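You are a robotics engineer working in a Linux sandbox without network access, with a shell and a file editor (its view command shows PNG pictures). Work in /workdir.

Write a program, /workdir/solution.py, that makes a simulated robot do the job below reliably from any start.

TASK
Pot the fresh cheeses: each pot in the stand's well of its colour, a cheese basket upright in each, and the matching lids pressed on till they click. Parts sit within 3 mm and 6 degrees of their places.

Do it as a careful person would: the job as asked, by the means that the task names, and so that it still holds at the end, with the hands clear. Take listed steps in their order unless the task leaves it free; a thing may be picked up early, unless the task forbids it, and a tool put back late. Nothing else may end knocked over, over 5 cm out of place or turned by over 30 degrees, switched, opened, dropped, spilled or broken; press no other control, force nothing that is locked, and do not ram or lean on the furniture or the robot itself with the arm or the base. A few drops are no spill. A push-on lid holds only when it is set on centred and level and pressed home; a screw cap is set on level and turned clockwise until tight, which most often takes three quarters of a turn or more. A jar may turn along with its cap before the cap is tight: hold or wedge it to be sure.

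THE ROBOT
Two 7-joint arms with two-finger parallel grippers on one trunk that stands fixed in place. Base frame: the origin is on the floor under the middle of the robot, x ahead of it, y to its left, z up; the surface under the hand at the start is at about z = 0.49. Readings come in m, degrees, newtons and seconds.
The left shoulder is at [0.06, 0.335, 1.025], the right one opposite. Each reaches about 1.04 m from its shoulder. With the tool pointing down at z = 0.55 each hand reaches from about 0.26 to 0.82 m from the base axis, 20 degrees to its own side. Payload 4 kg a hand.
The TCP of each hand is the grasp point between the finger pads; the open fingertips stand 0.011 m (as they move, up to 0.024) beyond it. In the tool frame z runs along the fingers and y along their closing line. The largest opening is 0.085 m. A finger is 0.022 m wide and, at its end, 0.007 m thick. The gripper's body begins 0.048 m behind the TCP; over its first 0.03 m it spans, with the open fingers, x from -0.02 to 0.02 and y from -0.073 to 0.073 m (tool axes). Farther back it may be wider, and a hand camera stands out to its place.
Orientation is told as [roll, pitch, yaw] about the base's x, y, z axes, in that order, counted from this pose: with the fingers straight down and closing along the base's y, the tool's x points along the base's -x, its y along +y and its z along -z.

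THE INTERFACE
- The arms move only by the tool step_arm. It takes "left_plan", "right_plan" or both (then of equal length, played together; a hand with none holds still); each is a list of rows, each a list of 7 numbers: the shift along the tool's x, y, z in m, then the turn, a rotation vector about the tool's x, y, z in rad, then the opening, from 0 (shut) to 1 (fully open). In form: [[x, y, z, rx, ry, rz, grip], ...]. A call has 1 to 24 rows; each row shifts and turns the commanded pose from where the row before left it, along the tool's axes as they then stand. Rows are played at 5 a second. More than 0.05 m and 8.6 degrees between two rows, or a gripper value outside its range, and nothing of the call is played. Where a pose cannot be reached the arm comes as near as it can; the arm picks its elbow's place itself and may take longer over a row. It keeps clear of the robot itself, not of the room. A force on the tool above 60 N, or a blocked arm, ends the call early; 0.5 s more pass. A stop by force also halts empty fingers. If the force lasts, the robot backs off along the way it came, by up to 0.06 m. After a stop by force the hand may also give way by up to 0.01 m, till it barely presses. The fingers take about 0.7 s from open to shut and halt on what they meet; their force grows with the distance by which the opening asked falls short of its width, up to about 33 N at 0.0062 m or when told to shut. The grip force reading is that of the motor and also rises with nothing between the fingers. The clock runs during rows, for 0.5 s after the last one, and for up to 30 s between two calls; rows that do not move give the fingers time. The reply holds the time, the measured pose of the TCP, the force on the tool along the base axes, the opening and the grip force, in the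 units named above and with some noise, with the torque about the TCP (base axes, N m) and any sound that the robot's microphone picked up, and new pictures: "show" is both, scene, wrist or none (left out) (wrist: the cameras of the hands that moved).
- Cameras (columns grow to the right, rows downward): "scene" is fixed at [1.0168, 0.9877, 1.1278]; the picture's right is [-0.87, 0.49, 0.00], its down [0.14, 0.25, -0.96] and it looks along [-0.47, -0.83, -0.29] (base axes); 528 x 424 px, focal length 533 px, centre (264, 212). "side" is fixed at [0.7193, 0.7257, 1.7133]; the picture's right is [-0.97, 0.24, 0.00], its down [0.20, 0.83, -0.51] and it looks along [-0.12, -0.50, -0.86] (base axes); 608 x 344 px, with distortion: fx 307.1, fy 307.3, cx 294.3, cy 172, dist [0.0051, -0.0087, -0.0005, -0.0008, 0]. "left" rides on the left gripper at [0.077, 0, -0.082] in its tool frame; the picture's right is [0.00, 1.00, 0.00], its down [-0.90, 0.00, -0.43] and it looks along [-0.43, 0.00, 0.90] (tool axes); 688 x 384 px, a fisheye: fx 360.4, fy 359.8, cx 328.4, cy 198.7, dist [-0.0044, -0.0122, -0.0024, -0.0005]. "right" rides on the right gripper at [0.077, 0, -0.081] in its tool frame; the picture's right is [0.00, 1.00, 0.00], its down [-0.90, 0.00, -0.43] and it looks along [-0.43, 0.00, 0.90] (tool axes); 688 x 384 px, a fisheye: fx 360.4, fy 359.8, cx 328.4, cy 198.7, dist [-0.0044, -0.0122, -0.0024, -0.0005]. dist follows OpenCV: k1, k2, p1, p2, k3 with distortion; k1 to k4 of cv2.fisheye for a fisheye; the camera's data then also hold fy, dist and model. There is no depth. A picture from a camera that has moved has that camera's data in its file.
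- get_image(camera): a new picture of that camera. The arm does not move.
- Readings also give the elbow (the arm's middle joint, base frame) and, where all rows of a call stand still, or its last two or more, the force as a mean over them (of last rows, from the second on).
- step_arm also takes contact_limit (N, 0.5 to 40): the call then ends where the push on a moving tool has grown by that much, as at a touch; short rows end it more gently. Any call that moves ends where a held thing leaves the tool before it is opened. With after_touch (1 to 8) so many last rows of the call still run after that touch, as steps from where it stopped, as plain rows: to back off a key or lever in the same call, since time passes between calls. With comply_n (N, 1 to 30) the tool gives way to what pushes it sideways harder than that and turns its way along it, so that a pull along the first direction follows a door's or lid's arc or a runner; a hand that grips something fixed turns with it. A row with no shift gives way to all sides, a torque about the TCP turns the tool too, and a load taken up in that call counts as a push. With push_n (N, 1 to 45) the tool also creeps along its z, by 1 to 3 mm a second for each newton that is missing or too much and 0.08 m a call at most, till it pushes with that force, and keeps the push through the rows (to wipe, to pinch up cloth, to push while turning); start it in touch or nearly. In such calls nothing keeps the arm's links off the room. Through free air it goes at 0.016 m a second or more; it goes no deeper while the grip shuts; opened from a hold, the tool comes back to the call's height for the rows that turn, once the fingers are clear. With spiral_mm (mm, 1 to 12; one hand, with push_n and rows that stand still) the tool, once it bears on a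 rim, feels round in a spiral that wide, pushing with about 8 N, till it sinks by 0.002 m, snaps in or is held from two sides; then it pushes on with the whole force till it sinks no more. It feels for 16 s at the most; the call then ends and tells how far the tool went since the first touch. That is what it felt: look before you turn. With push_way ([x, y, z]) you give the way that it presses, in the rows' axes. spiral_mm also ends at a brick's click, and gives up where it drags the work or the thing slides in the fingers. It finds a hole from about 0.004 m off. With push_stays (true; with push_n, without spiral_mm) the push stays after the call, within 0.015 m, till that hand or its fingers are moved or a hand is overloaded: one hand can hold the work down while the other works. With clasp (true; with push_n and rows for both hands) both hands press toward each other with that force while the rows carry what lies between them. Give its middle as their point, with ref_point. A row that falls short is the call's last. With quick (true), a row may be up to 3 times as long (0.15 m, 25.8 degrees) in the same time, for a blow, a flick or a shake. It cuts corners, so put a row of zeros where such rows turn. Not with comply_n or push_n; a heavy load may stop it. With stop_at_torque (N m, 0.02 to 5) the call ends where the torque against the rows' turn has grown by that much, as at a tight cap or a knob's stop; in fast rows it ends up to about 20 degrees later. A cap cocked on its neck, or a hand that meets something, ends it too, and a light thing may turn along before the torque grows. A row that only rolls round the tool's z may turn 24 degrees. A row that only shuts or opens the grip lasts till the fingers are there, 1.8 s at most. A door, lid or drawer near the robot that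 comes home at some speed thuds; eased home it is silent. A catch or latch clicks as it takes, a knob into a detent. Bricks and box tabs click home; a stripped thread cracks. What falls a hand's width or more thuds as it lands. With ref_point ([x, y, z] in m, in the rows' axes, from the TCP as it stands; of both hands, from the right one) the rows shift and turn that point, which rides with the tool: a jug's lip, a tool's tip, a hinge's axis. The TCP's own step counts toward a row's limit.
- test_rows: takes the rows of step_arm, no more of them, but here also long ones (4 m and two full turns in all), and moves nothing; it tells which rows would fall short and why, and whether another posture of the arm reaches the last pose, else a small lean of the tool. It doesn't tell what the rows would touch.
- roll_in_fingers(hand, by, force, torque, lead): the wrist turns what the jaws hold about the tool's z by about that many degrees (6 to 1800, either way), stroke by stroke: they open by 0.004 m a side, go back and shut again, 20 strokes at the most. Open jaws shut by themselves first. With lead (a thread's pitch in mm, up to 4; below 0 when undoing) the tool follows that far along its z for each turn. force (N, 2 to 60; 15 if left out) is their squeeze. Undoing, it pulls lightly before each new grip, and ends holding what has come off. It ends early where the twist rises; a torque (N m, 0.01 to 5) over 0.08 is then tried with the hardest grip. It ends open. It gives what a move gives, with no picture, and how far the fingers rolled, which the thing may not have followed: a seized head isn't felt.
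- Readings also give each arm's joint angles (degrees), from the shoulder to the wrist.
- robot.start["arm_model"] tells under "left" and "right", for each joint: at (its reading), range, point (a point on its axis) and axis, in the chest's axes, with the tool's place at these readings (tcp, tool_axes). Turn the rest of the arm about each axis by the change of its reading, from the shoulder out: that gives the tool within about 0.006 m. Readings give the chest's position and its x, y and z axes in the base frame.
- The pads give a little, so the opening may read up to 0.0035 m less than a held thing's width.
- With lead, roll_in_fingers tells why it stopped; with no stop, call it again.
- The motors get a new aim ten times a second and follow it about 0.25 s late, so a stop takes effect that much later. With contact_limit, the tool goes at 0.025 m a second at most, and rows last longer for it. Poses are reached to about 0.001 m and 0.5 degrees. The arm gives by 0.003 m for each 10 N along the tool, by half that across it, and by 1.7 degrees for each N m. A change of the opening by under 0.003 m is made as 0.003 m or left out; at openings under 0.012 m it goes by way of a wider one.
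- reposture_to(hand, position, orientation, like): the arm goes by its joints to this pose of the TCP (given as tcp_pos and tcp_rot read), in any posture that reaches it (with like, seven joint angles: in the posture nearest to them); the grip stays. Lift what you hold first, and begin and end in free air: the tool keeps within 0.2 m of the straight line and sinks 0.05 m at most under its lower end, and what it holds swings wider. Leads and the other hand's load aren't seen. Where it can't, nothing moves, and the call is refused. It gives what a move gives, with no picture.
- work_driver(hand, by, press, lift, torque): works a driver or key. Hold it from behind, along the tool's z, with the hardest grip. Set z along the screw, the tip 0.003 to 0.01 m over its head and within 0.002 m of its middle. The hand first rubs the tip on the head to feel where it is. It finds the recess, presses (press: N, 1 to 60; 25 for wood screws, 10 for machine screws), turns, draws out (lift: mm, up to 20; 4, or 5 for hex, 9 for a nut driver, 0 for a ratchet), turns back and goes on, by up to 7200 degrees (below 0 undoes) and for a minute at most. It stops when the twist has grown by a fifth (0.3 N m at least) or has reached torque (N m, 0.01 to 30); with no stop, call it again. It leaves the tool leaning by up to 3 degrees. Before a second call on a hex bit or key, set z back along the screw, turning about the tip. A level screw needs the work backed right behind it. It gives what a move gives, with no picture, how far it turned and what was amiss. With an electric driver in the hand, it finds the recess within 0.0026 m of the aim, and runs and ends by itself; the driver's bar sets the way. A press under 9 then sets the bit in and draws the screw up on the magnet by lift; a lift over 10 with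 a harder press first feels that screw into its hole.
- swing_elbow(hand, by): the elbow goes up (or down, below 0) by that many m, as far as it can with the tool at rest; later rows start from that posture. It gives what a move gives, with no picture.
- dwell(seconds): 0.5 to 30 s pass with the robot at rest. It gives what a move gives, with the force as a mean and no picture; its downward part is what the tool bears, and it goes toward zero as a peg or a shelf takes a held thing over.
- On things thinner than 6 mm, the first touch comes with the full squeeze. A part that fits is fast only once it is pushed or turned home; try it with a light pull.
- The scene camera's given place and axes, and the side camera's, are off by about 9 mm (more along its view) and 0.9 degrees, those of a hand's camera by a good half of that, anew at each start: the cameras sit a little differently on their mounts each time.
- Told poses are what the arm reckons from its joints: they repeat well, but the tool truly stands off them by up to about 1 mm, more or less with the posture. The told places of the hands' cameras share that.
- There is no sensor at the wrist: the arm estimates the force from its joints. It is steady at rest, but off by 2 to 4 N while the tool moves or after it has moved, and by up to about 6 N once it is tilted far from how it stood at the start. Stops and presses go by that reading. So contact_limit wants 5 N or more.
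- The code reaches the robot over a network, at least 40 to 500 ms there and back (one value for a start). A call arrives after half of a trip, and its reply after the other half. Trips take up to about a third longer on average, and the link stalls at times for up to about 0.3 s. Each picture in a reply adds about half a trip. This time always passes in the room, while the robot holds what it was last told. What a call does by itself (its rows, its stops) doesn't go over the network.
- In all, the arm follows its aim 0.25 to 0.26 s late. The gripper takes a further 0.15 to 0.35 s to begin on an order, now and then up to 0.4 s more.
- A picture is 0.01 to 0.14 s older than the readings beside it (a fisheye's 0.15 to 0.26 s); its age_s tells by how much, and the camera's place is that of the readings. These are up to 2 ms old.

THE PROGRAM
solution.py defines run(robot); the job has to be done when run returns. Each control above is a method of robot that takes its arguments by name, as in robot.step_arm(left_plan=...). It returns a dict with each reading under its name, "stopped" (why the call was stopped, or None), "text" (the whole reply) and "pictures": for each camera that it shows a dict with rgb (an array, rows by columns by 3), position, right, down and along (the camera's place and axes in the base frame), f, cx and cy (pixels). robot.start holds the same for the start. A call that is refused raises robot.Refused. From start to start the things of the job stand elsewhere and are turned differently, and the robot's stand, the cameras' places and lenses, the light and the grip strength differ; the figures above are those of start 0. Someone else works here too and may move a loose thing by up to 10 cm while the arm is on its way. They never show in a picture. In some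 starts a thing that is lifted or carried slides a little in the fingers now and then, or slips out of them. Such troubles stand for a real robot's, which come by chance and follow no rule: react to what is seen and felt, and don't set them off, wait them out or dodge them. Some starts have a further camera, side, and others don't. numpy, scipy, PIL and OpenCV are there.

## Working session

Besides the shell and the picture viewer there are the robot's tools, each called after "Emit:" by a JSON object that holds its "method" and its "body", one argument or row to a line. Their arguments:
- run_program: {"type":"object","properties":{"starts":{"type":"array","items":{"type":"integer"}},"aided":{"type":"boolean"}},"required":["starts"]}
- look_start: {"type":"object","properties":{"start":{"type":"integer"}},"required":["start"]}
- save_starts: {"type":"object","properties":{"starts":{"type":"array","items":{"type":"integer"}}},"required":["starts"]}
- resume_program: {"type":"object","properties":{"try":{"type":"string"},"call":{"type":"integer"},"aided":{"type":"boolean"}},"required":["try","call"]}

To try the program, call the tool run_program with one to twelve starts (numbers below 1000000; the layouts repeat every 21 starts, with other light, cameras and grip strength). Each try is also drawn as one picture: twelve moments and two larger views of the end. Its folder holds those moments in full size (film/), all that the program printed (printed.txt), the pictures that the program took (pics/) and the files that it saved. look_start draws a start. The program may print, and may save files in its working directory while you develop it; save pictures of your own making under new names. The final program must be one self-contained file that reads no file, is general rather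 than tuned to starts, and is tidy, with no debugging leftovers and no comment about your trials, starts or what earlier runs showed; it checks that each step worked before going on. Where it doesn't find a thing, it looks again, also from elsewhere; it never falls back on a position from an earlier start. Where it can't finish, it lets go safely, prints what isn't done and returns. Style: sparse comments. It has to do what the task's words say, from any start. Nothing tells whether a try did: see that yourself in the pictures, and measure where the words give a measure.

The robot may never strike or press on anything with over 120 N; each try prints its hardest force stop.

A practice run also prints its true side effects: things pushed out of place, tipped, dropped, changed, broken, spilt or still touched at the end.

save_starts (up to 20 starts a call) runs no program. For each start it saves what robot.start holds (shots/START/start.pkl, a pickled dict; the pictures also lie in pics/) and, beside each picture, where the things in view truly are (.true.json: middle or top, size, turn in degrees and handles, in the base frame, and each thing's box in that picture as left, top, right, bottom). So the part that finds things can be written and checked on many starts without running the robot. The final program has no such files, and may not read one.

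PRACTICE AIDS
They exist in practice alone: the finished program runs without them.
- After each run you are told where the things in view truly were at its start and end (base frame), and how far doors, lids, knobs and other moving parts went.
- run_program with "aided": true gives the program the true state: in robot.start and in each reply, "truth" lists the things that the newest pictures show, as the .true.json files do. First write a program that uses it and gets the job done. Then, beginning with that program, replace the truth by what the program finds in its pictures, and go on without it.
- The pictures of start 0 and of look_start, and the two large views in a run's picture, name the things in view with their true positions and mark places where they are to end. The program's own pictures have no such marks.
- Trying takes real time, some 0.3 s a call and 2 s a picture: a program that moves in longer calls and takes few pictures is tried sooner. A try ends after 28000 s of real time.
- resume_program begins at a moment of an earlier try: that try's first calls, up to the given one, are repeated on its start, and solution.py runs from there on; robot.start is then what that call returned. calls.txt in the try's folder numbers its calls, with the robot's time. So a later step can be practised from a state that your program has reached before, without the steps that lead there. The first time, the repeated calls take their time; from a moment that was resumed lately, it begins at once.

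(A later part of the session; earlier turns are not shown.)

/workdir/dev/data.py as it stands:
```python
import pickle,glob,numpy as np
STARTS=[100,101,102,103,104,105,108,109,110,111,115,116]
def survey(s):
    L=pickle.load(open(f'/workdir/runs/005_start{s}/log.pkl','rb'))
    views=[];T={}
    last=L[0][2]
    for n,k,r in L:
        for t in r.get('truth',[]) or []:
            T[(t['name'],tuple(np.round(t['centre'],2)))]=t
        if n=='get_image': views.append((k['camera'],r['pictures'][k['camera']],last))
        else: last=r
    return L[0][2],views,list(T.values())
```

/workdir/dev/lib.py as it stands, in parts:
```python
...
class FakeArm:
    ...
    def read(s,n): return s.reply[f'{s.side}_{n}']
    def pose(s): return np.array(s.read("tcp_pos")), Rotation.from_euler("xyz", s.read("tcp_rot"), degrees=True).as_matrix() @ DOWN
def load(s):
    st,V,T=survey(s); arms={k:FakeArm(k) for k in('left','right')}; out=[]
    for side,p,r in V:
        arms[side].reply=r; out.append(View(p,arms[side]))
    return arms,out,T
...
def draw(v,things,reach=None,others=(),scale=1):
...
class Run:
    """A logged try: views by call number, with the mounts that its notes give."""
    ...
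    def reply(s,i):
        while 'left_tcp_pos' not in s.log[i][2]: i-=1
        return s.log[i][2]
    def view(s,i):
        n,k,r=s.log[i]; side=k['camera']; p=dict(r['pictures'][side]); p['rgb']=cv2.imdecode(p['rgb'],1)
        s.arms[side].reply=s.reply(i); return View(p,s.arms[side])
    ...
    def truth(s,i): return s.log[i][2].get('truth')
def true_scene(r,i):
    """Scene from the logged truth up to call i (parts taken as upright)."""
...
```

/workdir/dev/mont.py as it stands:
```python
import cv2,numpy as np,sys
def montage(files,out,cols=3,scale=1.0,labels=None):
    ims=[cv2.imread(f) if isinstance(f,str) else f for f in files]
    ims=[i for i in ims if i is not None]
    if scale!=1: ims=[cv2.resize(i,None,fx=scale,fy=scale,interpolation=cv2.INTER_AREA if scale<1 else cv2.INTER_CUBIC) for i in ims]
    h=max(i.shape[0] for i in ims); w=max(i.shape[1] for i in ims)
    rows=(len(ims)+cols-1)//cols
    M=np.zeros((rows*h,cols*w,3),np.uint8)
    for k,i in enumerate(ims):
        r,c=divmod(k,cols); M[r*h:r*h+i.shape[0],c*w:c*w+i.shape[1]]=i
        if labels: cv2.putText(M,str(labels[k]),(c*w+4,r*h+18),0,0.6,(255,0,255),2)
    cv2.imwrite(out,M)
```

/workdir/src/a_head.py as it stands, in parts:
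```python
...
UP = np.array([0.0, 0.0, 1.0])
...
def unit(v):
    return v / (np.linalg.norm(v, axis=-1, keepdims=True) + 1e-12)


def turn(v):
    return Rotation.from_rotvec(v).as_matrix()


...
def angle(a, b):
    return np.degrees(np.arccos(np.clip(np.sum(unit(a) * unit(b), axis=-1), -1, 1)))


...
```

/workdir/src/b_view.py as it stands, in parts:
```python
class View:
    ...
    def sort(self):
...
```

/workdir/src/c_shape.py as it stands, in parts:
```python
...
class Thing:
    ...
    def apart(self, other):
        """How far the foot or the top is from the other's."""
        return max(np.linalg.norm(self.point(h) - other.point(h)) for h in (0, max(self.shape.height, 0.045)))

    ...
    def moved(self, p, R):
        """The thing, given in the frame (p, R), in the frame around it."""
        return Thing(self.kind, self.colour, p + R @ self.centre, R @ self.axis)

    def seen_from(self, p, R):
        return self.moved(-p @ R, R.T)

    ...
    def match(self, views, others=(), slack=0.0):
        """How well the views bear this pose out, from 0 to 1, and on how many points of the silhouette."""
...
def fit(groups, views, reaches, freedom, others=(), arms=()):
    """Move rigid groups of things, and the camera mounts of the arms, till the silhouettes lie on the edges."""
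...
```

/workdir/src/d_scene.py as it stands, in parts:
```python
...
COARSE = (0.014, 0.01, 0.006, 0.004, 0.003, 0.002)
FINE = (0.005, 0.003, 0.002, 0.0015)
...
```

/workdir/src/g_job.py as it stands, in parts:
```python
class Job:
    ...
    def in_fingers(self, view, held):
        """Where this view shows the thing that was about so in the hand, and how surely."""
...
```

```bash
cd /workdir; cat dev/tail.py dev/build.py dev/lib.py dev/sum.py dev/inhand.py dev/t8.py dev/v.py dev/sub.py; ls; ls runs* | tail -20
```

```text
import pickle, time, traceback
np.set_printoptions(linewidth=220, precision=4, suppress=True)
_log = open('notes.txt', 'w'); _R = []
def note(*a):
    f = lambda x: '%.4f' % x if isinstance(x, (float, np.floating)) else str(x)
    print('[%d %.0f]' % (len(_R[0].log) - 1, _R[0].t) if _R else '', *map(f, a), file=_log, flush=True)
class Rec:
    def __init__(s, robot):
        s._r = robot; s.start = robot.start; s.Refused = robot.Refused; s.log = [('start', {}, robot.start)]; s.t0 = time.time(); s.t = 0
    def __getattr__(s, n):
        f = getattr(s._r, n)
        def g(**k):
            r = f(**k); s.t = r.get('time_s', s.t)
            q = dict(r); q['pictures'] = {c: {**p, 'rgb': cv2.imencode('.png', p['rgb'])[1]} for c, p in r.get('pictures', {}).items()}
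            s.log.append((n, k, q))
            x = [l for l in r.get('text', '').split('\n') if n != 'get_image' and l and not l.startswith(('left_', 'right_', 'chest', 'time_s', 'left joints', 'right joints', 'taken'))]
            if x or r.get('stopped'): note('   reply', [l[:150] for l in x])
            return r
        return g
_run = run
def run(robot):
    r = Rec(robot); _R.append(r)
    try: _run(r)
    except Exception:
        note(traceback.format_exc()); print('CRASH', traceback.format_exc().strip().split('\n')[-1])
    pickle.dump(r.log, open('log.pkl', 'wb')); note('real', round(time.time() - r.t0), 'cpu', round(time.process_time()))
import glob,sys,re
src=''.join(open(f).read() for f in sorted(glob.glob('/workdir/src/*.py')))
if 'final' in sys.argv: src=re.sub(r'(?m)^ *note\(.*\n','',src)
else: src+=open('/workdir/dev/tail.py').read()
compile(src,'solution.py','exec'); open('/workdir/solution.py','w').write(src); print(len(src.splitlines()),'lines')
import sys,glob,pickle,types,numpy as np,cv2
sys.path.insert(0,'/workdir/dev')
np.set_printoptions(linewidth=220,precision=3,suppress=True)
for f in sorted(glob.glob('/workdir/src/*.py')): exec(compile(open(f).read(),f,'exec'))
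from data import *
from mont import montage
class FakeArm:
    def __init__(s,side): s.side=side; s.mount=np.zeros(6); s.grey=np.float32([.31,.32,.335])
    def read(s,n): return s.reply[f'{s.side}_{n}']
    def pose(s): return np.array(s.read("tcp_pos")), Rotation.from_euler("xyz", s.read("tcp_rot"), degrees=True).as_matrix() @ DOWN
def load(s):
    st,V,T=survey(s); arms={k:FakeArm(k) for k in('left','right')}; out=[]
    for side,p,r in V:
        arms[side].reply=r; out.append(View(p,arms[side]))
    return arms,out,T
PAL=dict(red=(0,0,255),yellow=(0,255,255),green=(0,200,0),blue=(255,80,0),white=(255,255,255),board=(70,70,70),wood=(60,100,140))
def labels(v):
    im=sum(v.layers[k][...,None]/255*np.array(c) for k,c in PAL.items())
    im=np.uint8(np.clip(im,0,255)); im[v.free==0]=v.rgb[...,::-1][v.free==0]//2+np.uint8([60,0,60]); return im
def true_things(T):
    out=[]
    st=[t for t in T if t['name']=='pot stand'][0]
    Rz=turn(UP*np.radians(st['yaw']+90)); c=np.array(st['centre']); c[2]=0.805
    for col,(dx,dy) in dict(blue=(-1,-1),red=(-1,1),yellow=(1,-1),green=(1,1)).items():
        out.append(Thing('well',col,c+Rz@[dx*0.046,dy*0.048,0]))
    for t in T:
        n=t['name']
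        if 'basket' in n: out.append(Thing('basket','white',t['centre']))
        elif n.endswith('lid'): out.append(Thing('lid',n.split()[0],t['centre']))
        elif n.endswith('pot'): out.append(Thing('pot',n.split()[0],t['centre']))
        else: continue
        out[-1].truth=t
    return out
def draw(v,things,reach=None,others=(),scale=1):
    im=cv2.resize(v.rgb[...,::-1].copy(),None,fx=scale,fy=scale,interpolation=cv2.INTER_CUBIC)
    P=lambda X:np.int32(np.round(((v.project(X)+.5)*scale-.5)))
    for t in things:
        if angle(t.centre-v.place,v.axes[:,2])>58: continue
        X,o,_=t.contour(v,others)
        for u in P(X): cv2.circle(im,tuple(map(int,u)),1,(255,0,255),-1)
        if reach:
            X,o,g,m=t.edges(v,reach,others)
            for u,k in zip(P(X+o*g[:,None]),m):
                if k>0.15: cv2.circle(im,tuple(map(int,u)),1,(255,255,0) if k>.4 else (0,0,0),-1)
    return im
VERB=False
def note(*a):
    if VERB: print(*[('%.4f'%x if isinstance(x,(float,np.floating)) else x) for x in a])
import re
class Run:
    """A logged try: views by call number, with the mounts that its notes give."""
    def __init__(s,name):
        s.dir=glob.glob(f'/workdir/runs/{name}*')[0]; s.log=pickle.load(open(s.dir+'/log.pkl','rb')); s.notes=open(s.dir+'/notes.txt').read()
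        s.arms={k:FakeArm(k) for k in('left','right')}
        m=re.search(r'calibrated \[array\((\[.*?\])\), array\((\[.*?\])\)\] ([\d.]+)',s.notes)
        if m: s.arms['left'].mount=np.array(eval(m[1])); s.arms['right'].mount=np.array(eval(m[2])); s.board=float(m[3])
    def reply(s,i):
        while 'left_tcp_pos' not in s.log[i][2]: i-=1
        return s.log[i][2]
    def view(s,i):
        n,k,r=s.log[i]; side=k['camera']; p=dict(r['pictures'][side]); p['rgb']=cv2.imdecode(p['rgb'],1)
        s.arms[side].reply=s.reply(i); return View(p,s.arms[side])
    def pics(s): return [i for i,(n,k,r) in enumerate(s.log) if n=='get_image']
    def truth(s,i): return s.log[i][2].get('truth')
def true_scene(r,i):
    """Scene from the logged truth up to call i (parts taken as upright)."""
    T=r.truth(i); st=None
    for j in range(i,-1,-1):
        st=[t for t in r.truth(j) or [] if t['name']=='pot stand']
        if st: break
    things=true_things([t for t in T if t['name']!='pot stand']+st); sc=Scene(things[:4])
    side=r.log[i][1].get('camera','left'); a=r.arms[side]; a.reply=r.reply(i); p=a.pose()[0]; sc.inhand=None
    for t in sorted(things[4:],key=lambda t:t.centre[2]):
        w=min(sc.wells,key=lambda w:np.linalg.norm((w.centre-t.centre)[:2]))
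        if np.linalg.norm((w.centre-t.centre)[:2])<0.004 and abs(t.centre[2]-(0.798+SEAT[t.kind]+t.shape.height/2))<0.003: sc.seated.append(t)
        elif np.linalg.norm(t.centre-p)<0.055 and t.centre[2]>0.83: sc.inhand=t
        else: sc.loose.append(t)
    return sc
"""Short summary of tries: troubles, and the end state from the logged truth."""
import sys,glob,re,pickle,numpy as np
for d in [d for a in sys.argv[1:] for d in sorted(glob.glob(f'/workdir/runs/{a}*'))]:
    try: N=open(d+'/notes.txt').read().split('\n')
    except Exception: print(d,'no notes'); continue
    ev=[]
    for l in N:
        m=re.match(r'\[(\d+) \d+\] (.*)',l)
        if not m: continue
        i,t=m[1],m[2]
        if t.startswith('TROUBLE'): ev.append(f'{i}:{t[12:60]}')
        elif t.startswith('Traceback'): ev.append(f'{i}:CRASH')
        elif t.startswith('unwound'): ev.append(f'{i}:unw')
        elif 'out of reach' in t: ev.append(f'{i}:reach')
        elif 'heard' in t and 'reply' in t and 'snap' not in t: ev.append(f"{i}:{re.search(r'heard: [a-z ,]*',t)[0][7:]}")
        elif t.startswith('lowered') and float(re.search(r'\] (\S+) \[',t)[1])>=0.0035: ev.append('%s:short%.0f'%(i,1000*float(re.search(r'\] (\S+) \[',t)[1])))
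        elif t.startswith('load'):
            a=[np.array(x.split(),float) for x in re.findall(r'\[(.*?)\]',t)]
            if np.linalg.norm(a[0])+0.025*np.linalg.norm(a[1])>0.0026: ev.append(f"{i}:slid-{t.split('[')[0].split()[-1][0]}")
    print(d.split('/')[-1][4:],N[-2][:40],'|',' '.join(ev)[:600])
exec(open('/workdir/dev/lib.py').read())
def nums(x): return np.array(list(map(float,x.split())))
def held_truth(r,i):
    v=r.arms[r.log[i][1]['camera']]; v.reply=r.reply(i); p,R=v.pose()
    T=[t for t in r.truth(i) or [] if 'cheese' in t['name'] or 'lid' in t['name']]
    t=min(T,key=lambda t:np.linalg.norm(t['centre']-p)); return (t['centre']-p)@R,t,R
if __name__=='__main__':
  for name in sys.argv[1:]:
    r=Run(name)
    for l in r.notes.split('\n'):
        m=re.match(r'\[(\d+) \d+\] (around|load) ([a-z ]+) \[(.*?)\] \[(.*?)\] (.*)',l)
        if not m: continue
        i=int(m[1]); c,t,R=held_truth(r,i)
        if m[2]=='around': est,ax=nums(m[4]),nums(m[5]); sc=l.split()[-1]; w=''
        else:
            k=re.match(r'(\S+) (\S+) \[(.*?)\] \[(.*?)\]',m[6]); est=nums(k[3])+nums(m[4]); ax=nums(k[4])+nums(m[5]); sc,w=k[1],k[2]
        err=(est-c)*1000; tl=angle(R@ax,UP)
        if m[2]=='around': c0=c
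        if abs(err[[0,2]]).max()>1.6 or abs(tl-t['tilt'])>3 or np.abs(c-c0)[[0,2]].max()>0.002:
            print(name[4:],i,m[2],m[3],'moved',np.round((c-c0)*1000,1),'err',np.round(err,1),'tilt %.0f true %s'%(tl,t['tilt']),sc[:4],w)
exec(open('/workdir/dev/lib.py').read())
def nums(x): return np.array(list(map(float,x.split())))
def case(r,i):
    """expected and seen poses of the load at call i"""
    L=[l for l in r.notes.split('\n') if re.match(r'\[\d+ \d+\] (around|load)',l) and int(l[1:].split()[0])<=i]
    ar=[l for l in L if 'around' in l][-1]; name=re.search(r'around ([a-z ]+) \[',ar)[1].split()
    a=[nums(x) for x in re.findall(r'\[(.*?)\]',ar)[1:]]; kind,col=name[-1],(name[0] if len(name)>1 else 'white')
    return Thing(kind,col,(a[0]+a[2]),unit(a[1]+a[3])),int(ar[1:].split()[0])
if __name__=='__main__':
  ims=[]
  for a in sys.argv[1:]:
    name,i=a.split(':'); r=Run(name); i=int(i); ref,i0=case(r,i); j=Job.__new__(Job); j.scene=true_scene(r,i)
    v=r.view(i); exp=Thing(ref.kind,ref.colour,ref.centre*[1,0,1],ref.axis); seen,sc=j.in_fingers(v,exp); O=j.scene.wells+j.scene.seated
    e=exp.moved(*v.tool); e2=e.copy(); print(a,seen.centre-exp.centre,seen.axis-exp.axis,round(sc,2),'expected',np.round(e.match([v],O),2))
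    for t in (e,seen.moved(*v.tool)): ims.append(draw(v,[t],0.002,O,2)[280:768,420:900])
  montage(ims[::2]+ims[1::2],'v/a.png',len(ims)//2)
exec(open('/workdir/dev/lib.py').read())
r=Run(sys.argv[1]); ims=[]
for i in map(int,sys.argv[2:]):
    im=r.view(i).rgb[...,::-1].copy(); cv2.putText(im,str(i),(5,25),0,.8,(0,0,255),2); ims.append(im)
montage(ims,'v/a.png',2 if len(ims)<7 else 3)
def sub(f,a,b,n=1):
    f='/workdir/'+f; s=open(f).read(); assert s.count(a)>=1,(f,a); assert n==0 or s.count(a)==n,(f,a,s.count(a)); open(f,'w').write(s.replace(a,b))
def method(f,name,new):
    """Replace a method or function by name."""
    import re
    f='/workdir/'+f; s=open(f).read(); m=re.search(r'(?m)^( *)def %s\('%name,s); assert m,name
    ind=len(m[1]); lines=s[m.start():].split('\n'); k=1
    while k<len(lines) and (not lines[k].strip() or len(lines[k])-len(lines[k].lstrip())>ind): k+=1
    while not lines[k-1].strip(): k-=1
    rest='\n'.join(lines[k:])
    open(f,'w').write(s[:m.start()]+(new.strip('\n')+'\n' if new.strip() else '')+(rest if new.strip() else rest[1:]))
dev
pics
runs
shots
solution.py
src
start0
v
005_start110
005_start111
005_start115
005_start116
006_start10
006_start16
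007_start10
007_start16
007_start211
007_start213
007_start214
007_start216
007_start229
007_start230
008_start211
008_start216
008_start229
008_start232
008_start233
008_start238
```

```bash
cd /workdir; cat > dev/bench.py <<'EOF'
"""Offline benchmark of the in-hand check against the logged truth."""
exec(open('/workdir/dev/lib.py').read())
def nums(x): return np.array(list(map(float,x.split())))
def cases(name):
    r=Run(name)
    for l in r.notes.split('\n'):
        m=re.match(r'\[(\d+) \d+\] (around|load) ([a-z ]+) \[(.*?)\] \[(.*?)\] (.*)',l)
        if not m: continue
        i=int(m[1]); a=r.arms[r.log[i][1]['camera']]; a.reply=r.reply(i); p,R=a.pose()
        nm=m[3].split(); kind,col=nm[-1],(nm[0] if len(nm)>1 else 'white')
        T=[t for t in r.truth(i) or [] if (kind in t['name'] and (kind=='basket' or col in t['name']) and 'stand' not in t['name'])]
        if not T: continue
        t=min(T,key=lambda t:np.linalg.norm(t['centre']-p)); c=(t['centre']-p)@R
        if m[2]=='around':
            k=[nums(x) for x in re.findall(r'\[(.*?)\]',m[6])]; bias=k[0],k[1]; continue
        k=re.match(r'(\S+) (\S+) \[(.*?)\] \[(.*?)\]',m[6]); held=Thing(kind,col,nums(k[3]),nums(k[4]))
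        yield r,i,held,bias,c,t,R
if __name__=='__main__':
  n=0
  for name in sys.argv[1:]:
    for r,i,held,bias,c,t,R in cases(name):
        j=Job.__new__(Job); j.scene=true_scene(r,i); v=r.view(i)
        j.scene.seated=[s for s in j.scene.seated if s.truth is not t and s.truth['name']!=t['name']]
        exp=Thing(held.kind,held.colour,held.centre+bias[0],unit(held.axis+bias[1]))
        seen,sc=j.in_fingers(v,exp); O=j.scene.wells+j.scene.seated
        flagged=seen.apart(exp)>=0.0022 and sc>=0.3
        est=Thing(held.kind,held.colour,seen.centre-bias[0],unit(seen.axis-bias[1])) if flagged else held
        err=(est.centre-c)*1000; tl=angle(R@est.axis,UP); n+=1
        if flagged or abs(err[[0,2]]).max()>2 or abs(tl-t['tilt'])>3.5:
            print(name[9:],i,held.kind,'FLAG' if flagged else '','true move',np.round((c-held.centre)*1000,1),'err',np.round(err,1),'tilt %.0f/%s'%(tl,t['tilt']),'sc %.2f'%sc,'n',exp.moved(*v.tool).match([v],O)[1],seen.moved(*v.tool).match([v],O)[1])
  print(n)
EOF
time python3 dev/bench.py 008_start211 008_start216 008_start229 008_start232 008_start233 008_start238
```

```text
211 113 basket FLAG true move [0.6 0.1 5.3] err [0.  0.1 0.8] tilt 0/0 sc 0.68 n 83 89
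211 283 lid FLAG true move [-0.3 -0.6 -2.3] err [-1.3 -0.1  0.7] tilt 1/1 sc 0.83 n 41 40
216 46 pot FLAG true move [-0.3  0.8  1.7] err [-1.6  0.3  0.7] tilt 1/0 sc 0.86 n 40 43
216 54 pot FLAG true move [-1.   0.5  1.5] err [-1.   0.5  0.8] tilt 2/1 sc 0.87 n 40 43
216 56 pot FLAG true move [-0.5  0.6  1.9] err [-1.3  0.4  0.4] tilt 1/0 sc 0.89 n 41 43
216 58 pot FLAG true move [-0.5  0.6  1.9] err [-1.5  0.5  0.6] tilt 1/0 sc 0.87 n 41 43
216 109 pot FLAG true move [-0.2  0.  -1.2] err [9.5 0.7 2.1] tilt 18/0 sc 0.52 n 23 39
216 112 pot FLAG true move [-9.2  0.4 -2.7] err [0.8 0.2 2.2] tilt 18/22 sc 0.51 n 56 62
216 114 pot FLAG true move [ 0.2 -0.1 -7.4] err [-0.2  0.3  4.1] tilt 11/11 sc 0.58 n 65 61
216 116 pot  true move [-0.7 -0.2 -3.4] err [0.7 0.2 3.4] tilt 0/1 sc 0.54 n 62 62
216 118 pot  true move [ 0.   0.2 -3.3] err [-0.  -0.2  3.3] tilt 0/1 sc 0.51 n 63 63
216 136 pot FLAG true move [ 1.  -0.3 -0.2] err [0.8 0.  0. ] tilt 1/0 sc 0.83 n 60 59
216 276 lid FLAG true move [-0.9  0.7 -5.2] err [ 0.9 -0.6  1.5] tilt 0/0 sc 0.82 n 28 26
216 283 lid  true move [-2.3  0.1 -0.1] err [ 2.3 -0.1  0.1] tilt 0/1 sc 0.83 n 26 25
216 285 lid  true move [-2.7  0.5 -1. ] err [ 2.7 -0.5  1. ] tilt 0/1 sc 0.78 n 24 23
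229 50 pot FLAG true move [-1.3  0.1 -0.8] err [ 4.7  1.  -2.1] tilt 2/0 sc 0.80 n 48 44
229 53 pot FLAG true move [-4.5 -0.6  2.6] err [ 2.8 -0.  -2.4] tilt 3/2 sc 0.72 n 63 64
229 55 pot FLAG true move [-3.   0.1  2.1] err [ 1.6 -0.7  0.4] tilt 1/1 sc 0.77 n 62 69
229 59 pot FLAG true move [-0.9  0.7 -0.4] err [ 4.3  0.8 -2.3] tilt 2/0 sc 0.84 n 48 43
229 62 pot FLAG true move [-3.8 -1.   2.1] err [0.7 0.2 0.9] tilt 2/2 sc 0.85 n 80 85
229 83 pot FLAG true move [-1.4  0.2 -0.8] err [ 4.4  0.6 -1.9] tilt 3/0 sc 0.77 n 45 41
229 86 pot FLAG true move [-4.3 -0.6  1.6] err [ 3.2  0.2 -1.4] tilt 5/3 sc 0.71 n 60 63
229 88 pot FLAG true move [-3.3 -0.7  1.5] err [ 1.7 -0.3  1.5] tilt 3/3 sc 0.80 n 61 65
229 90 pot FLAG true move [-3.4 -0.7  1.4] err [ 5.   0.7 -2. ] tilt 2/2 sc 0.73 n 42 42
229 93 pot FLAG true move [-4.6 -0.5  1.8] err [ 0.5 -0.7  1.5] tilt 2/2 sc 0.86 n 79 83
229 313 lid  true move [ 0.5  0.5 -2. ] err [-0.5 -0.5  2. ] tilt 0/0 sc 0.80 n 49 47
229 315 lid  true move [ 0.2  0.2 -2.2] err [-0.2 -0.2  2.2] tilt 0/0 sc 0.79 n 36 32
229 344 lid FLAG true move [-0.9  0.5 -0.3] err [-1.1 -0.7  1.5] tilt 2/2 sc 0.78 n 22 13
232 180 basket FLAG true move [-1.1  0.2  2.2] err [-3.7 -0.7  0.4] tilt 7/1 sc 0.81 n 97 64
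232 182 basket FLAG true move [1.  0.2 3.7] err [-0.6 -0.5  0.4] tilt 6/5 sc 0.85 n 64 100
233 48 pot FLAG true move [ 1.6 -0.  -0.2] err [0.4 0.1 0.5] tilt 2/0 sc 0.78 n 57 51
233 263 lid FLAG true move [-2.1  0.5 -3.9] err [ 1.6 -0.3 -0.1] tilt 7/1 sc 0.81 n 27 20
233 265 lid FLAG true move [-1.5 -0.7 -1. ] err [1.5 0.4 0.1] tilt 4/8 sc 0.80 n 21 18
233 267 lid  true move [ 0.1 -0.6 -0.4] err [-0.1  0.6  0.4] tilt 0/6 sc 0.78 n 18 18
233 269 lid  true move [-0.5 -0.2 -0.3] err [0.5 0.2 0.3] tilt 0/5 sc 0.74 n 13 12
238 137 basket FLAG true move [-0.4 -0.2  0.9] err [-0.7 -0.1  9.2] tilt 13/0 sc 0.79 n 81 62
238 140 basket  true move [ 0.7 -0.3 -9.5] err [-0.7  0.3  9.5] tilt 0/13 sc 0.76 n 60 62
238 142 basket  true move [ 1.   0.1 -9.7] err [-1.  -0.1  9.7] tilt 0/13 sc 0.78 n 61 62
272
real	0m38.764s
user	0m38.259s
sys	0m0.352s
```

```bash
cd /workdir; cat > dev/t9.py <<'EOF'
exec(open('/workdir/dev/bench.py').read().split("if __name__")[0])
ims=[]
for a in sys.argv[1:]:
    name,k=a.split(':')
    for r,i,held,bias,c,t,R in cases(name):
        if i!=int(k): continue
        j=Job.__new__(Job); j.scene=true_scene(r,i); v=r.view(i)
        j.scene.seated=[s for s in j.scene.seated if s.truth['name']!=t['name']]
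        exp=Thing(held.kind,held.colour,held.centre+bias[0],unit(held.axis+bias[1]))
        seen,sc=j.in_fingers(v,exp); O=j.scene.wells+j.scene.seated
        e=exp.moved(*v.tool); print(a,seen.centre-exp.centre,seen.axis-exp.axis,round(sc,2),'expected',np.round(e.match([v],O),2),'bias',bias)
        for t in (e,seen.moved(*v.tool)): ims.append(draw(v,[t],0.002,O,2)[288:768,420:900])
montage(ims[::2]+ims[1::2],'v/a.png',len(ims)//2)
EOF
python3 dev/t9.py 008_start229:50 008_start229:53 008_start232:180 008_start233:263
```

```text
008_start229:50 [ 0.003  0.001 -0.003] [-0.024 -0.032  0.001] 0.8 expected [ 0.59 48.  ] bias (array([ 0., -0., -0.]), array([0.011, 0.002, 0.   ]))
008_start229:53 [-0.002 -0.001  0.   ] [ 0.039  0.027 -0.001] 0.72 expected [ 0.61 63.  ] bias (array([ 0., -0., -0.]), array([0.011, 0.002, 0.   ]))
008_start232:180 [-0.005 -0.     0.003] [ 0.097 -0.004  0.063] 0.81 expected [ 0.46 97.  ] bias (array([-0.001,  0.   ,  0.001]), array([-0.003,  0.003, -0.002]))
008_start233:263 [-0.     0.    -0.004] [ 0.121 -0.     0.031] 0.81 expected [ 0.12 27.  ] bias (array([-0.001,  0.   ,  0.001]), array([0.006, 0.001, 0.001]))
```

View /workdir/v/a.png

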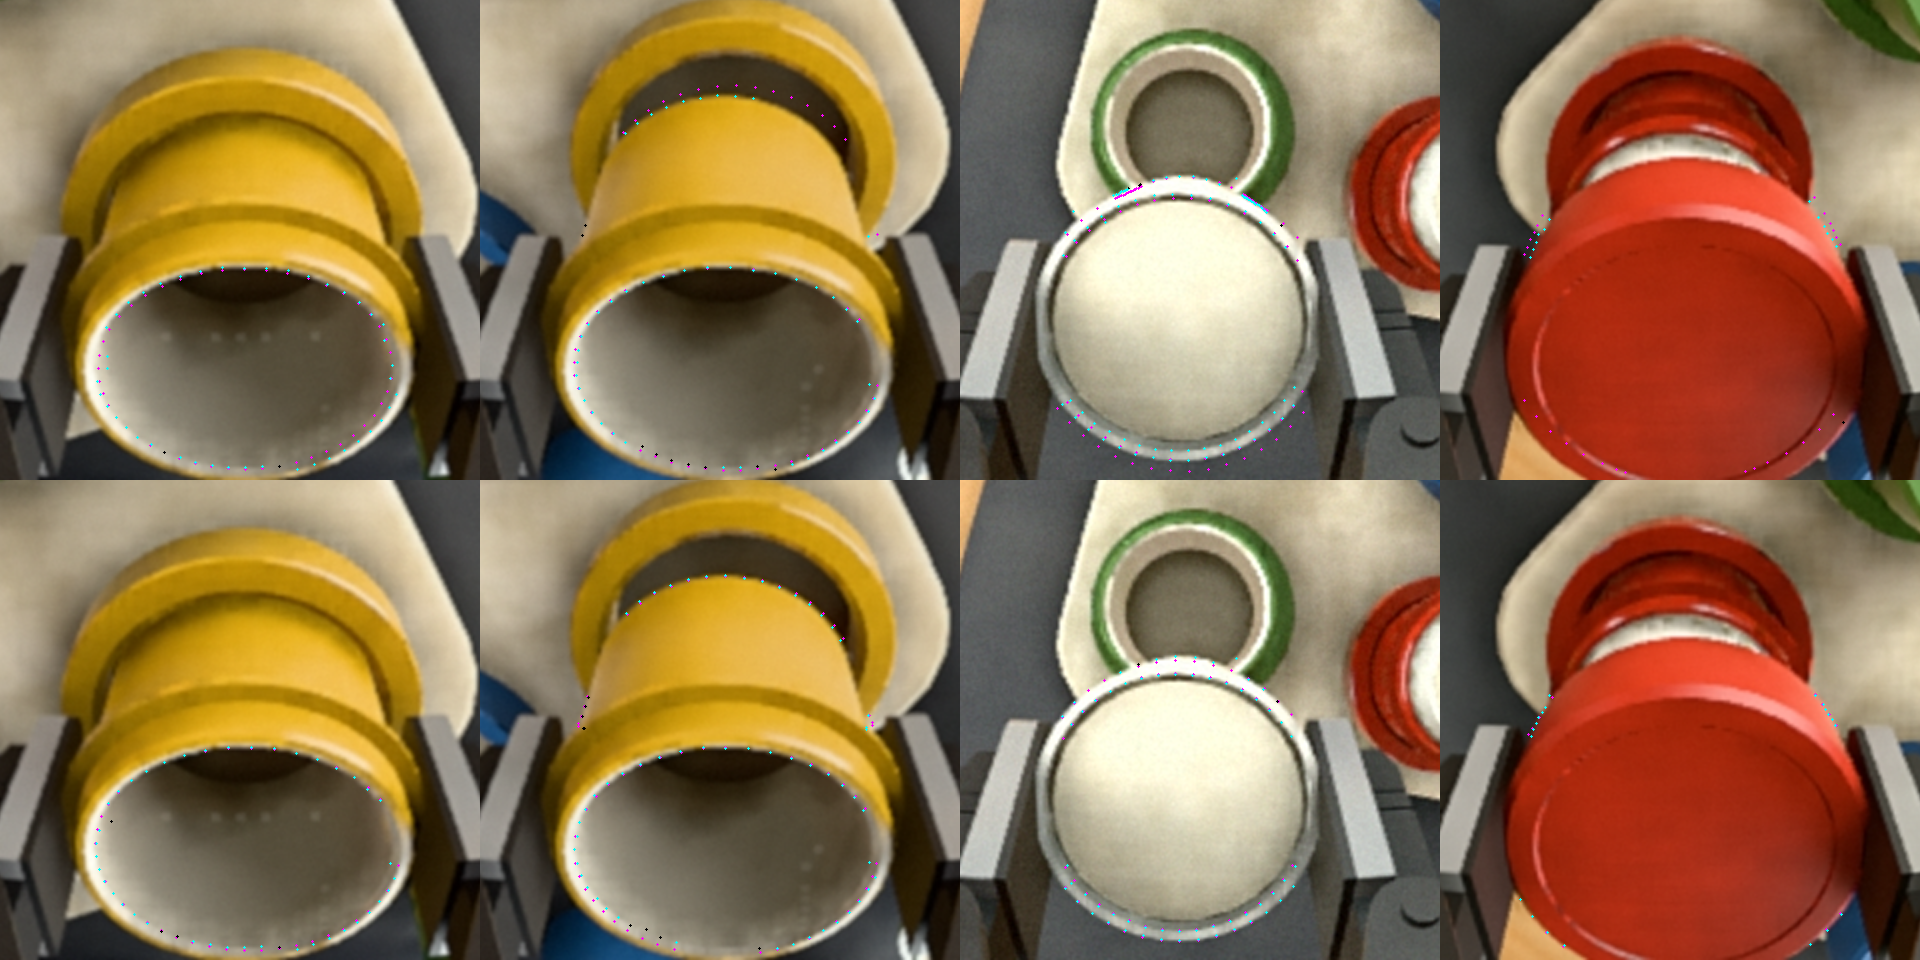

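```bash
cd /workdir; cat > dev/bench2.py <<'EOF'
exec(open('/workdir/dev/bench.py').read().split("if __name__")[0])
import os
out=[]
for name in sys.argv[1:]:
    for r,i,held,bias,c,t,R in cases(name):
        sc=true_scene(r,i); view=r.view(i)
        others=sc.wells+[s for s in sc.seated if s.truth['name']!=t['name']]
        exp=Thing(held.kind,held.colour,held.centre+bias[0],unit(held.axis+bias[1]))
        p,R=view.tool; rocks=held.kind=='pot'; opts=[]
        def add(tag,thing):
            seen=thing.seen_from(p,R); est=Thing(held.kind,held.colour,seen.centre-bias[0],unit(seen.axis-bias[1]))
            err=np.linalg.norm((est.centre-c)[[0,2]])+0.0004*max(abs(angle(R@est.axis,UP)-t['tilt'])-0.5,0)
            opts.append((tag,seen.apart(exp),err,thing.match([view],others),thing.match([view],others,0.0005),thing.match([view],others,0.001)))
        add('same',exp.moved(p,R))
        for tag,sh,ro in (('loose',0.01,0.2),('mid',0.002,0.05),('tight',0.0007,0.02)):
            freedom=np.kron(np.eye(2),R)@np.diag([sh,min(sh,0.001+0.003*rocks),sh,min(ro,0.02+0.15*rocks),ro,0])
            starts=[(0,0,FINE[2:]),(0,0,FINE)]+[(d,tl,COARSE[2:]) for d in (-0.005,0,0.006,0.012) for tl in (0,0.15,-0.15)]
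            for d,tl,reaches in starts:
                thing=Thing(held.kind,held.colour,exp.centre,turn([0,tl,0])@exp.axis).moved(p-d*UP,R)
                fit([[thing]],[view],reaches,freedom,others); add((tag,d,tl,len(reaches)),thing)
        out.append((name,i,held.kind,opts))
pickle.dump(out,open('/workdir/dev/bench_%s.pkl'%sys.argv[1],'wb'))
EOF
export OMP_NUM_THREADS=1 OPENBLAS_NUM_THREADS=1
(python3 dev/bench2.py 008_start211 008_start216 008_start229 008_start232 008_start233 008_start238 & python3 dev/bench2.py 007_start10 007_start16 007_start211 007_start213 007_start214 007_start216 007_start229 007_start230; wait) 2>&1 | tail -5; ls dev/*.pkl
```

```text
dev/bench_007_start10.pkl
dev/bench_008_start211.pkl
dev/pix.pkl
dev/sc100.pkl
dev/sc101.pkl
dev/sc102.pkl
dev/sc103.pkl
dev/sc104.pkl
dev/sc105.pkl
dev/sc108.pkl
dev/sc109.pkl
dev/sc110.pkl
dev/sc111.pkl
dev/sc115.pkl
dev/sc116.pkl
```

```bash
cd /workdir; cat > dev/bench3.py <<'EOF'
import pickle,glob,numpy as np,itertools
D=[c for f in glob.glob('/workdir/dev/bench_*.pkl') for c in pickle.load(open(f,'rb'))]
ramp=lambda x,a,b:np.clip((x-a)/(b-a),0,1)
print(len(D),'cases; no update: >2.5mm',sum(c[3][0][2]>0.0025 for c in D),'>4',sum(c[3][0][2]>0.004 for c in D))
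def choose(opts,tags,k,w,pen,margin,minsc):
    same=opts[0]; n0=same[k][1]
    def val(o,k=k):
        s,n=o[k]; return s*(n+3)/(n+3+w*max(n0-n,0))
    O=[o for o in opts[1:] if o[0][0] in tags]
    best=max(O,key=lambda o:val(o)-pen*o[1]/0.01)
    if val(best)>max(val(same)+margin,minsc) and best[1]>0.002: return best
    return same
res=[]
for tags,k,w,pen,margin,minsc in itertools.product([('loose',),('mid',),('tight',),('loose','mid','tight'),('mid','tight')],(3,4,5),(0,.5,1),(0,.05,.1,.2),(0.05,0.1,0.15,0.2),(0.3,0.5,0.6)):
    e=np.array([choose(c[3],tags,k,w,pen,margin,minsc)[2] for c in D])
    res.append((round(float(np.maximum(e-0.0015,0).sum()*1000),1),int((e>.0025).sum()),int((e>.004).sum()),tags,k,w,pen,margin,minsc))
res.sort(key=lambda r:r[0])
for r in res[:12]: print(r)
for t in [('loose',),('mid',),('tight',),('mid','tight')]: print([r for r in res if r[3]==t][0])
a=res[0][3:]
for c in D:
    o=choose(c[3],*a)
    if o[2]>0.0028: b=min(c[3],key=lambda o:o[2]); print(c[0],c[1],c[2],o[0],'err %.1f'%(o[2]*1000),'same %.1f'%(c[3][0][2]*1000),np.round(c[3][0][a[1]],2),np.round(o[a[1]],2),'oracle %.1f'%(b[2]*1000),np.round(b[a[1]],2))
EOF
python3 dev/bench3.py
```

```text
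432 cases; no update: >2.5mm 39 >4 28
(107.6, 26, 9, ('loose', 'mid', 'tight'), 3, 0.5, 0.1, 0.2, 0.3)
(110.6, 26, 8, ('loose', 'mid', 'tight'), 3, 0.5, 0.2, 0.05, 0.3)
(111.8, 27, 9, ('loose', 'mid', 'tight'), 3, 0.5, 0.2, 0.15, 0.3)
(112.8, 27, 8, ('loose', 'mid', 'tight'), 3, 0.5, 0.2, 0.1, 0.3)
(113.3, 26, 9, ('loose', 'mid', 'tight'), 3, 0.5, 0.2, 0.2, 0.3)
(113.6, 26, 10, ('loose', 'mid', 'tight'), 3, 1, 0.2, 0.15, 0.3)
(114.5, 26, 11, ('loose',), 3, 0.5, 0.1, 0.2, 0.3)
(114.6, 26, 10, ('loose', 'mid', 'tight'), 4, 0, 0.2, 0.2, 0.3)
(114.6, 26, 10, ('loose', 'mid', 'tight'), 4, 0, 0.2, 0.2, 0.5)
(115.2, 26, 10, ('loose', 'mid', 'tight'), 3, 1, 0.2, 0.05, 0.3)
(115.9, 28, 11, ('loose', 'mid', 'tight'), 3, 0, 0.2, 0.2, 0.3)
(116.2, 28, 10, ('loose', 'mid', 'tight'), 3, 0.5, 0.1, 0.15, 0.3)
(114.5, 26, 11, ('loose',), 3, 0.5, 0.1, 0.2, 0.3)
(206.7, 39, 18, ('mid',), 3, 0.5, 0.1, 0.05, 0.3)
(227.9, 37, 25, ('tight',), 4, 0.5, 0.2, 0.05, 0.6)
(206.7, 39, 18, ('mid', 'tight'), 3, 0.5, 0.1, 0.05, 0.3)
007_start10 355 lid same err 2.9 same 2.9 [ 0.71 41.  ] [ 0.71 41.  ] oracle 1.7 [ 0.65 39.  ]
007_start211 109 pot ('loose', -0.005, 0.15, 4) err 3.7 same 12.7 [ 0.37 60.  ] [ 0.66 72.  ] oracle 3.7 [ 0.66 72.  ]
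007_start211 111 pot ('loose', -0.005, 0.15, 4) err 3.2 same 12.2 [ 0.36 64.  ] [ 0.61 74.  ] oracle 3.1 [ 0.61 75.  ]
007_start214 318 lid same err 3.9 same 3.9 [ 0.65 32.  ] [ 0.65 32.  ] oracle 1.6 [ 0.58 32.  ]
007_start216 116 pot ('mid', 0, -0.15, 4) err 3.0 same 1.0 [ 0.41 66.  ] [ 0.64 89.  ] oracle 1.0 [ 0.41 66.  ]
007_start229 319 lid ('loose', 0, 0.15, 4) err 3.3 same 1.4 [ 0.43 37.  ] [ 0.76 37.  ] oracle 1.4 [ 0.43 37.  ]
008_start216 109 pot ('mid', 0, -0.15, 4) err 3.5 same 1.2 [ 0.1 23. ] [ 0.55 49.  ] oracle 1.2 [ 0.11 23.  ]
008_start216 112 pot ('loose', 0, -0.15, 4) err 5.3 same 18.1 [ 0.09 56.  ] [ 0.49 63.  ] oracle 5.3 [ 0.49 63.  ]
008_start216 114 pot ('loose', 0, -0.15, 4) err 4.4 same 11.5 [ 0.35 65.  ] [ 0.58 61.  ] oracle 3.9 [ 0.58 61.  ]
008_start216 116 pot same err 3.6 same 3.6 [ 0.54 62.  ] [ 0.54 62.  ] oracle 1.0 [ 0.43 60.  ]
008_start216 118 pot same err 3.5 same 3.5 [ 0.39 63.  ] [ 0.39 63.  ] oracle 0.1 [ 0.39 61.  ]
008_start216 285 lid same err 3.1 same 3.1 [ 0.71 24.  ] [ 0.71 24.  ] oracle 2.5 [ 0.78 23.  ]
008_start229 53 pot same err 5.8 same 5.8 [ 0.61 63.  ] [ 0.61 63.  ] oracle 1.5 [ 0.71 71.  ]
008_start229 55 pot same err 3.8 same 3.8 [ 0.69 62.  ] [ 0.69 62.  ] oracle 1.6 [ 0.78 69.  ]
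008_start229 86 pot same err 5.5 same 5.5 [ 0.59 60.  ] [ 0.59 60.  ] oracle 2.2 [ 0.68 65.  ]
008_start229 88 pot same err 4.5 same 4.5 [ 0.64 61.  ] [ 0.64 61.  ] oracle 2.2 [ 0.77 65.  ]
008_start229 90 pot same err 4.1 same 4.1 [ 0.63 42.  ] [ 0.63 42.  ] oracle 2.8 [ 0.49 44.  ]
008_start233 192 lid ('loose', -0.005, 0.15, 4) err 3.1 same 1.3 [ 0.47 31.  ] [ 0.85 29.  ] oracle 1.3 [ 0.47 31.  ]
008_start233 194 lid ('loose', 0, 0.15, 4) err 3.5 same 1.4 [ 0.37 27.  ] [ 0.74 25.  ] oracle 1.4 [ 0.37 27.  ]
008_start233 263 lid ('loose', 0.006, -0.15, 4) err 3.6 same 4.5 [ 0.12 27.  ] [ 0.83 19.  ] oracle 0.6 [ 0.76 16.  ]
008_start233 265 lid same err 4.7 same 4.7 [ 0.71 21.  ] [ 0.71 21.  ] oracle 0.7 [ 0.76 16.  ]
008_start238 140 basket same err 14.3 same 14.3 [ 0.65 60.  ] [ 0.65 60.  ] oracle 7.8 [ 0.26 93.  ]
008_start238 142 basket same err 14.6 same 14.6 [ 0.74 61.  ] [ 0.74 61.  ] oracle 5.7 [ 0.5 88. ]
```

```bash
cd /workdir; cat > dev/slips.py <<'EOF'
exec(open('/workdir/dev/lib.py').read())
for d in [d for a in sys.argv[1:] for d in sorted(glob.glob(f'/workdir/runs/{a}*'))]:
    r=Run(d.split('/')[-1]); prev={}
    for i,(n,k,rep) in enumerate(r.log):
        if n!='step_arm' or not rep.get('truth'): continue
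        side='left' if 'left_plan' in k else 'right'; a=r.arms[side]; a.reply=rep; p,R=a.pose()
        T=[t for t in rep['truth'] if ('cheese' in t['name'] or 'lid' in t['name']) and np.linalg.norm(t['centre']-p)<0.045]
        if not T or a.read('grasp_force')<15 or a.read('grip_width')<0.03: prev.pop(side,None); continue
        t=min(T,key=lambda t:np.linalg.norm(t['centre']-p)); c=(t['centre']-p)@R
        if side in prev and prev[side][0]==t['name']:
            dc=c-prev[side][1]; same=np.trace(R.T@prev[side][3])>2.999
            if np.linalg.norm(dc)>0.0018 or same and abs(t['tilt']-prev[side][2])>2.5:
                print(d[-12:],i,t['name'][-10:],'c',np.round(prev[side][1]*1000),'d',np.round(dc*1000,1),'down',np.round(-UP@R,2),'tilt',prev[side][2],t['tilt'],'' if same else 'turned','feel' if 'contact_limit' in k else '')
        prev[side]=t['name'],c,t['tilt'],R
EOF
python3 dev/slips.py 005 006 007 008 2>&1 | cut -c1-150 | head -70
```

```text
Traceback (most recent call last):
  File "/workdir/dev/slips.py", line 3, in <module>
    r=Run(d.split('/')[-1]); prev={}
  File "<string>", line 53, in __init__
FileNotFoundError: [Errno 2] No such file or directory: '/workdir/runs/005_start100/notes.txt'
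```

```bash
cd /workdir; python3 dev/t9.py 008_start216:107 008_start216:109 008_start238:137 008_start233:192
```

```text
008_start216:107 [-0.     0.001  0.001] [ 0.005 -0.004 -0.003] 0.5 expected [ 0.4 50. ] bias (array([ 0., -0.,  0.]), array([-0.013, -0.   ,  0.008]))
008_start216:109 [0.009 0.001 0.001] [-0.235  0.005  0.202] 0.52 expected [ 0.1 23. ] bias (array([ 0., -0.,  0.]), array([-0.013, -0.   ,  0.008]))
008_start238:137 [-0.001 -0.     0.01 ] [-0.132 -0.    -0.18 ] 0.79 expected [ 0.45 81.  ] bias (array([-0.001, -0.   ,  0.001]), array([0.001, 0.   , 0.002]))
008_start233:192 [0.    0.    0.001] [-0.03  -0.001  0.   ] 0.76 expected [ 0.47 31.  ] bias (array([-0.   , -0.001, -0.001]), array([0.022, 0.   , 0.   ]))
```

View /workdir/v/a.png

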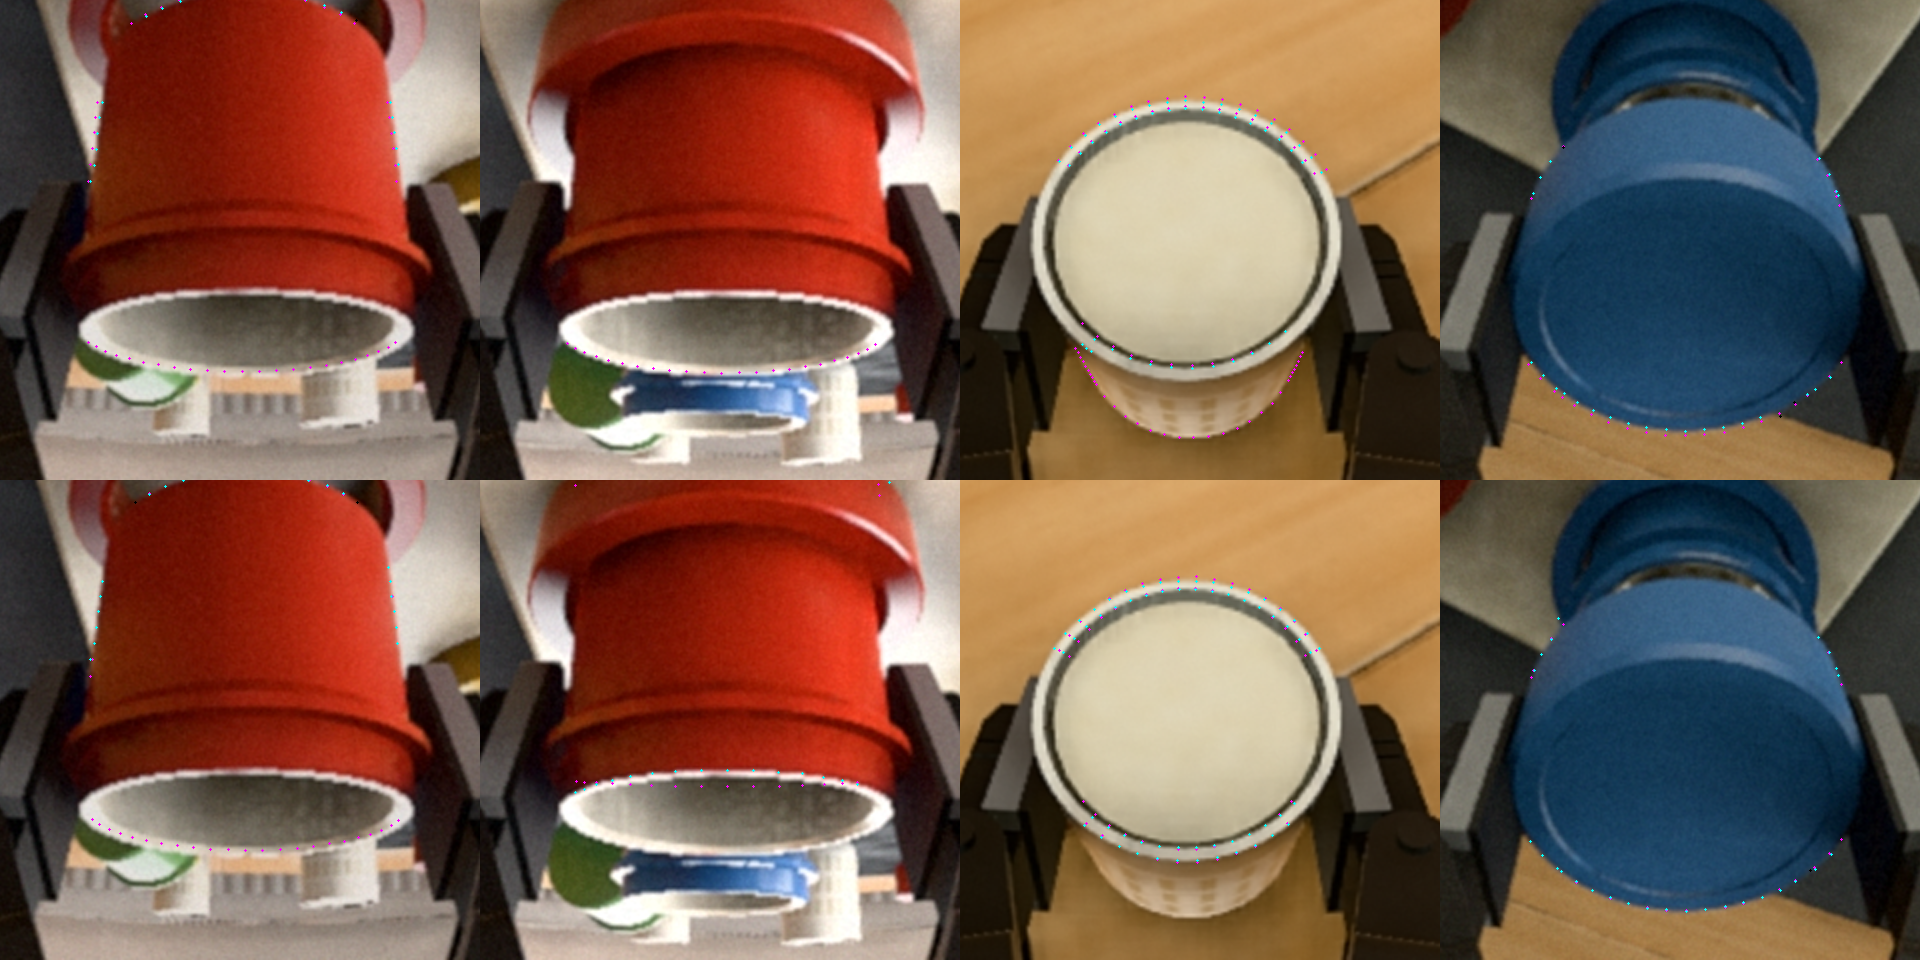

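```bash
cd /workdir; python3 dev/slips.py 006 007 008 2>&1 | cut -c1-150 | head -70
```

```text
/006_start10 46 cheese pot c [-11.  -0.  22.] d [-0.9 -0.1 -1.6] down [-0.71 -0.    0.7 ] tilt 3 0  feel
/007_start10 358 ed pot lid c [-0.  1. 16.] d [0.1 0.1 0.3] down [-0.32  0.    0.95] tilt 1 4  feel
007_start211 46 cheese pot c [-1. -0. 25.] d [0.8 0.2 5.3] down [ 0. -0.  1.] tilt 1 0  
007_start211 68 cheese pot c [-2.  0. 24.] d [-1.9  0.7  4.8] down [-0.18 -0.    0.98] tilt 0 3 turned 
007_start211 72 cheese pot c [-4.  1. 30.] d [-1.3  0.8  0.1] down [-0.16 -0.    0.99] tilt 2 7  
007_start211 74 cheese pot c [-4.  2. 30.] d [-0.3  1.3 -3.8] down [-0.16  0.    0.99] tilt 7 12  feel
007_start213 216 en pot lid c [ 1.  1. 15.] d [-1.1 -1.4 -0.7] down [ 0. -0.  1.] tilt 1 1 turned 
007_start216 100 cheese pot c [-11.   0.  -4.] d [-0.5  0.   0. ] down [-0.75  0.    0.66] tilt 88 85  
007_start216 365 ow pot lid c [ 0.  0. 16.] d [-1.5  1.1 -0.2] down [-0.16 -0.04  0.99] tilt 0 9 turned 
008_start211 112 ese basket c [ 1.  0. 32.] d [-0.  -0.   5.9] down [ 0.   -0.01  1.  ] tilt 0 0 turned 
008_start211 282 ue pot lid c [ 0. -0. 13.] d [-0.4  0.6 -3.6] down [-0.   -0.01  1.  ] tilt 0 1 turned 
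008_start216 275 en pot lid c [-1.  0. 11.] d [-0.3  0.6 -3.9] down [0.01 0.   1.  ] tilt 0 0  
008_start229 194 ese basket c [-7.  1.  3.] d [ 1.8 -0.4  0.1] down [-0.71  0.    0.7 ] tilt 90 90 turned 
008_start232 179 ese basket c [-8. -0. 29.] d [-1.7  0.7  1.9] down [-0.5   0.01  0.87] tilt 0 1 turned 
008_start232 181 ese basket c [-10.   0.  31.] d [-2.7 -0.5  4.1] down [-0.59 -0.    0.8 ] tilt 1 6 turned 
008_start233 51 cheese pot c [-4.  0. 18.] d [ 0.6 -0.1 -0.2] down [-0.31 -0.    0.95] tilt 3 0  feel
008_start233 262 ed pot lid c [-1. -0. 13.] d [-2.8  0.7 -3.4] down [-0.18  0.    0.98] tilt 0 1  
```

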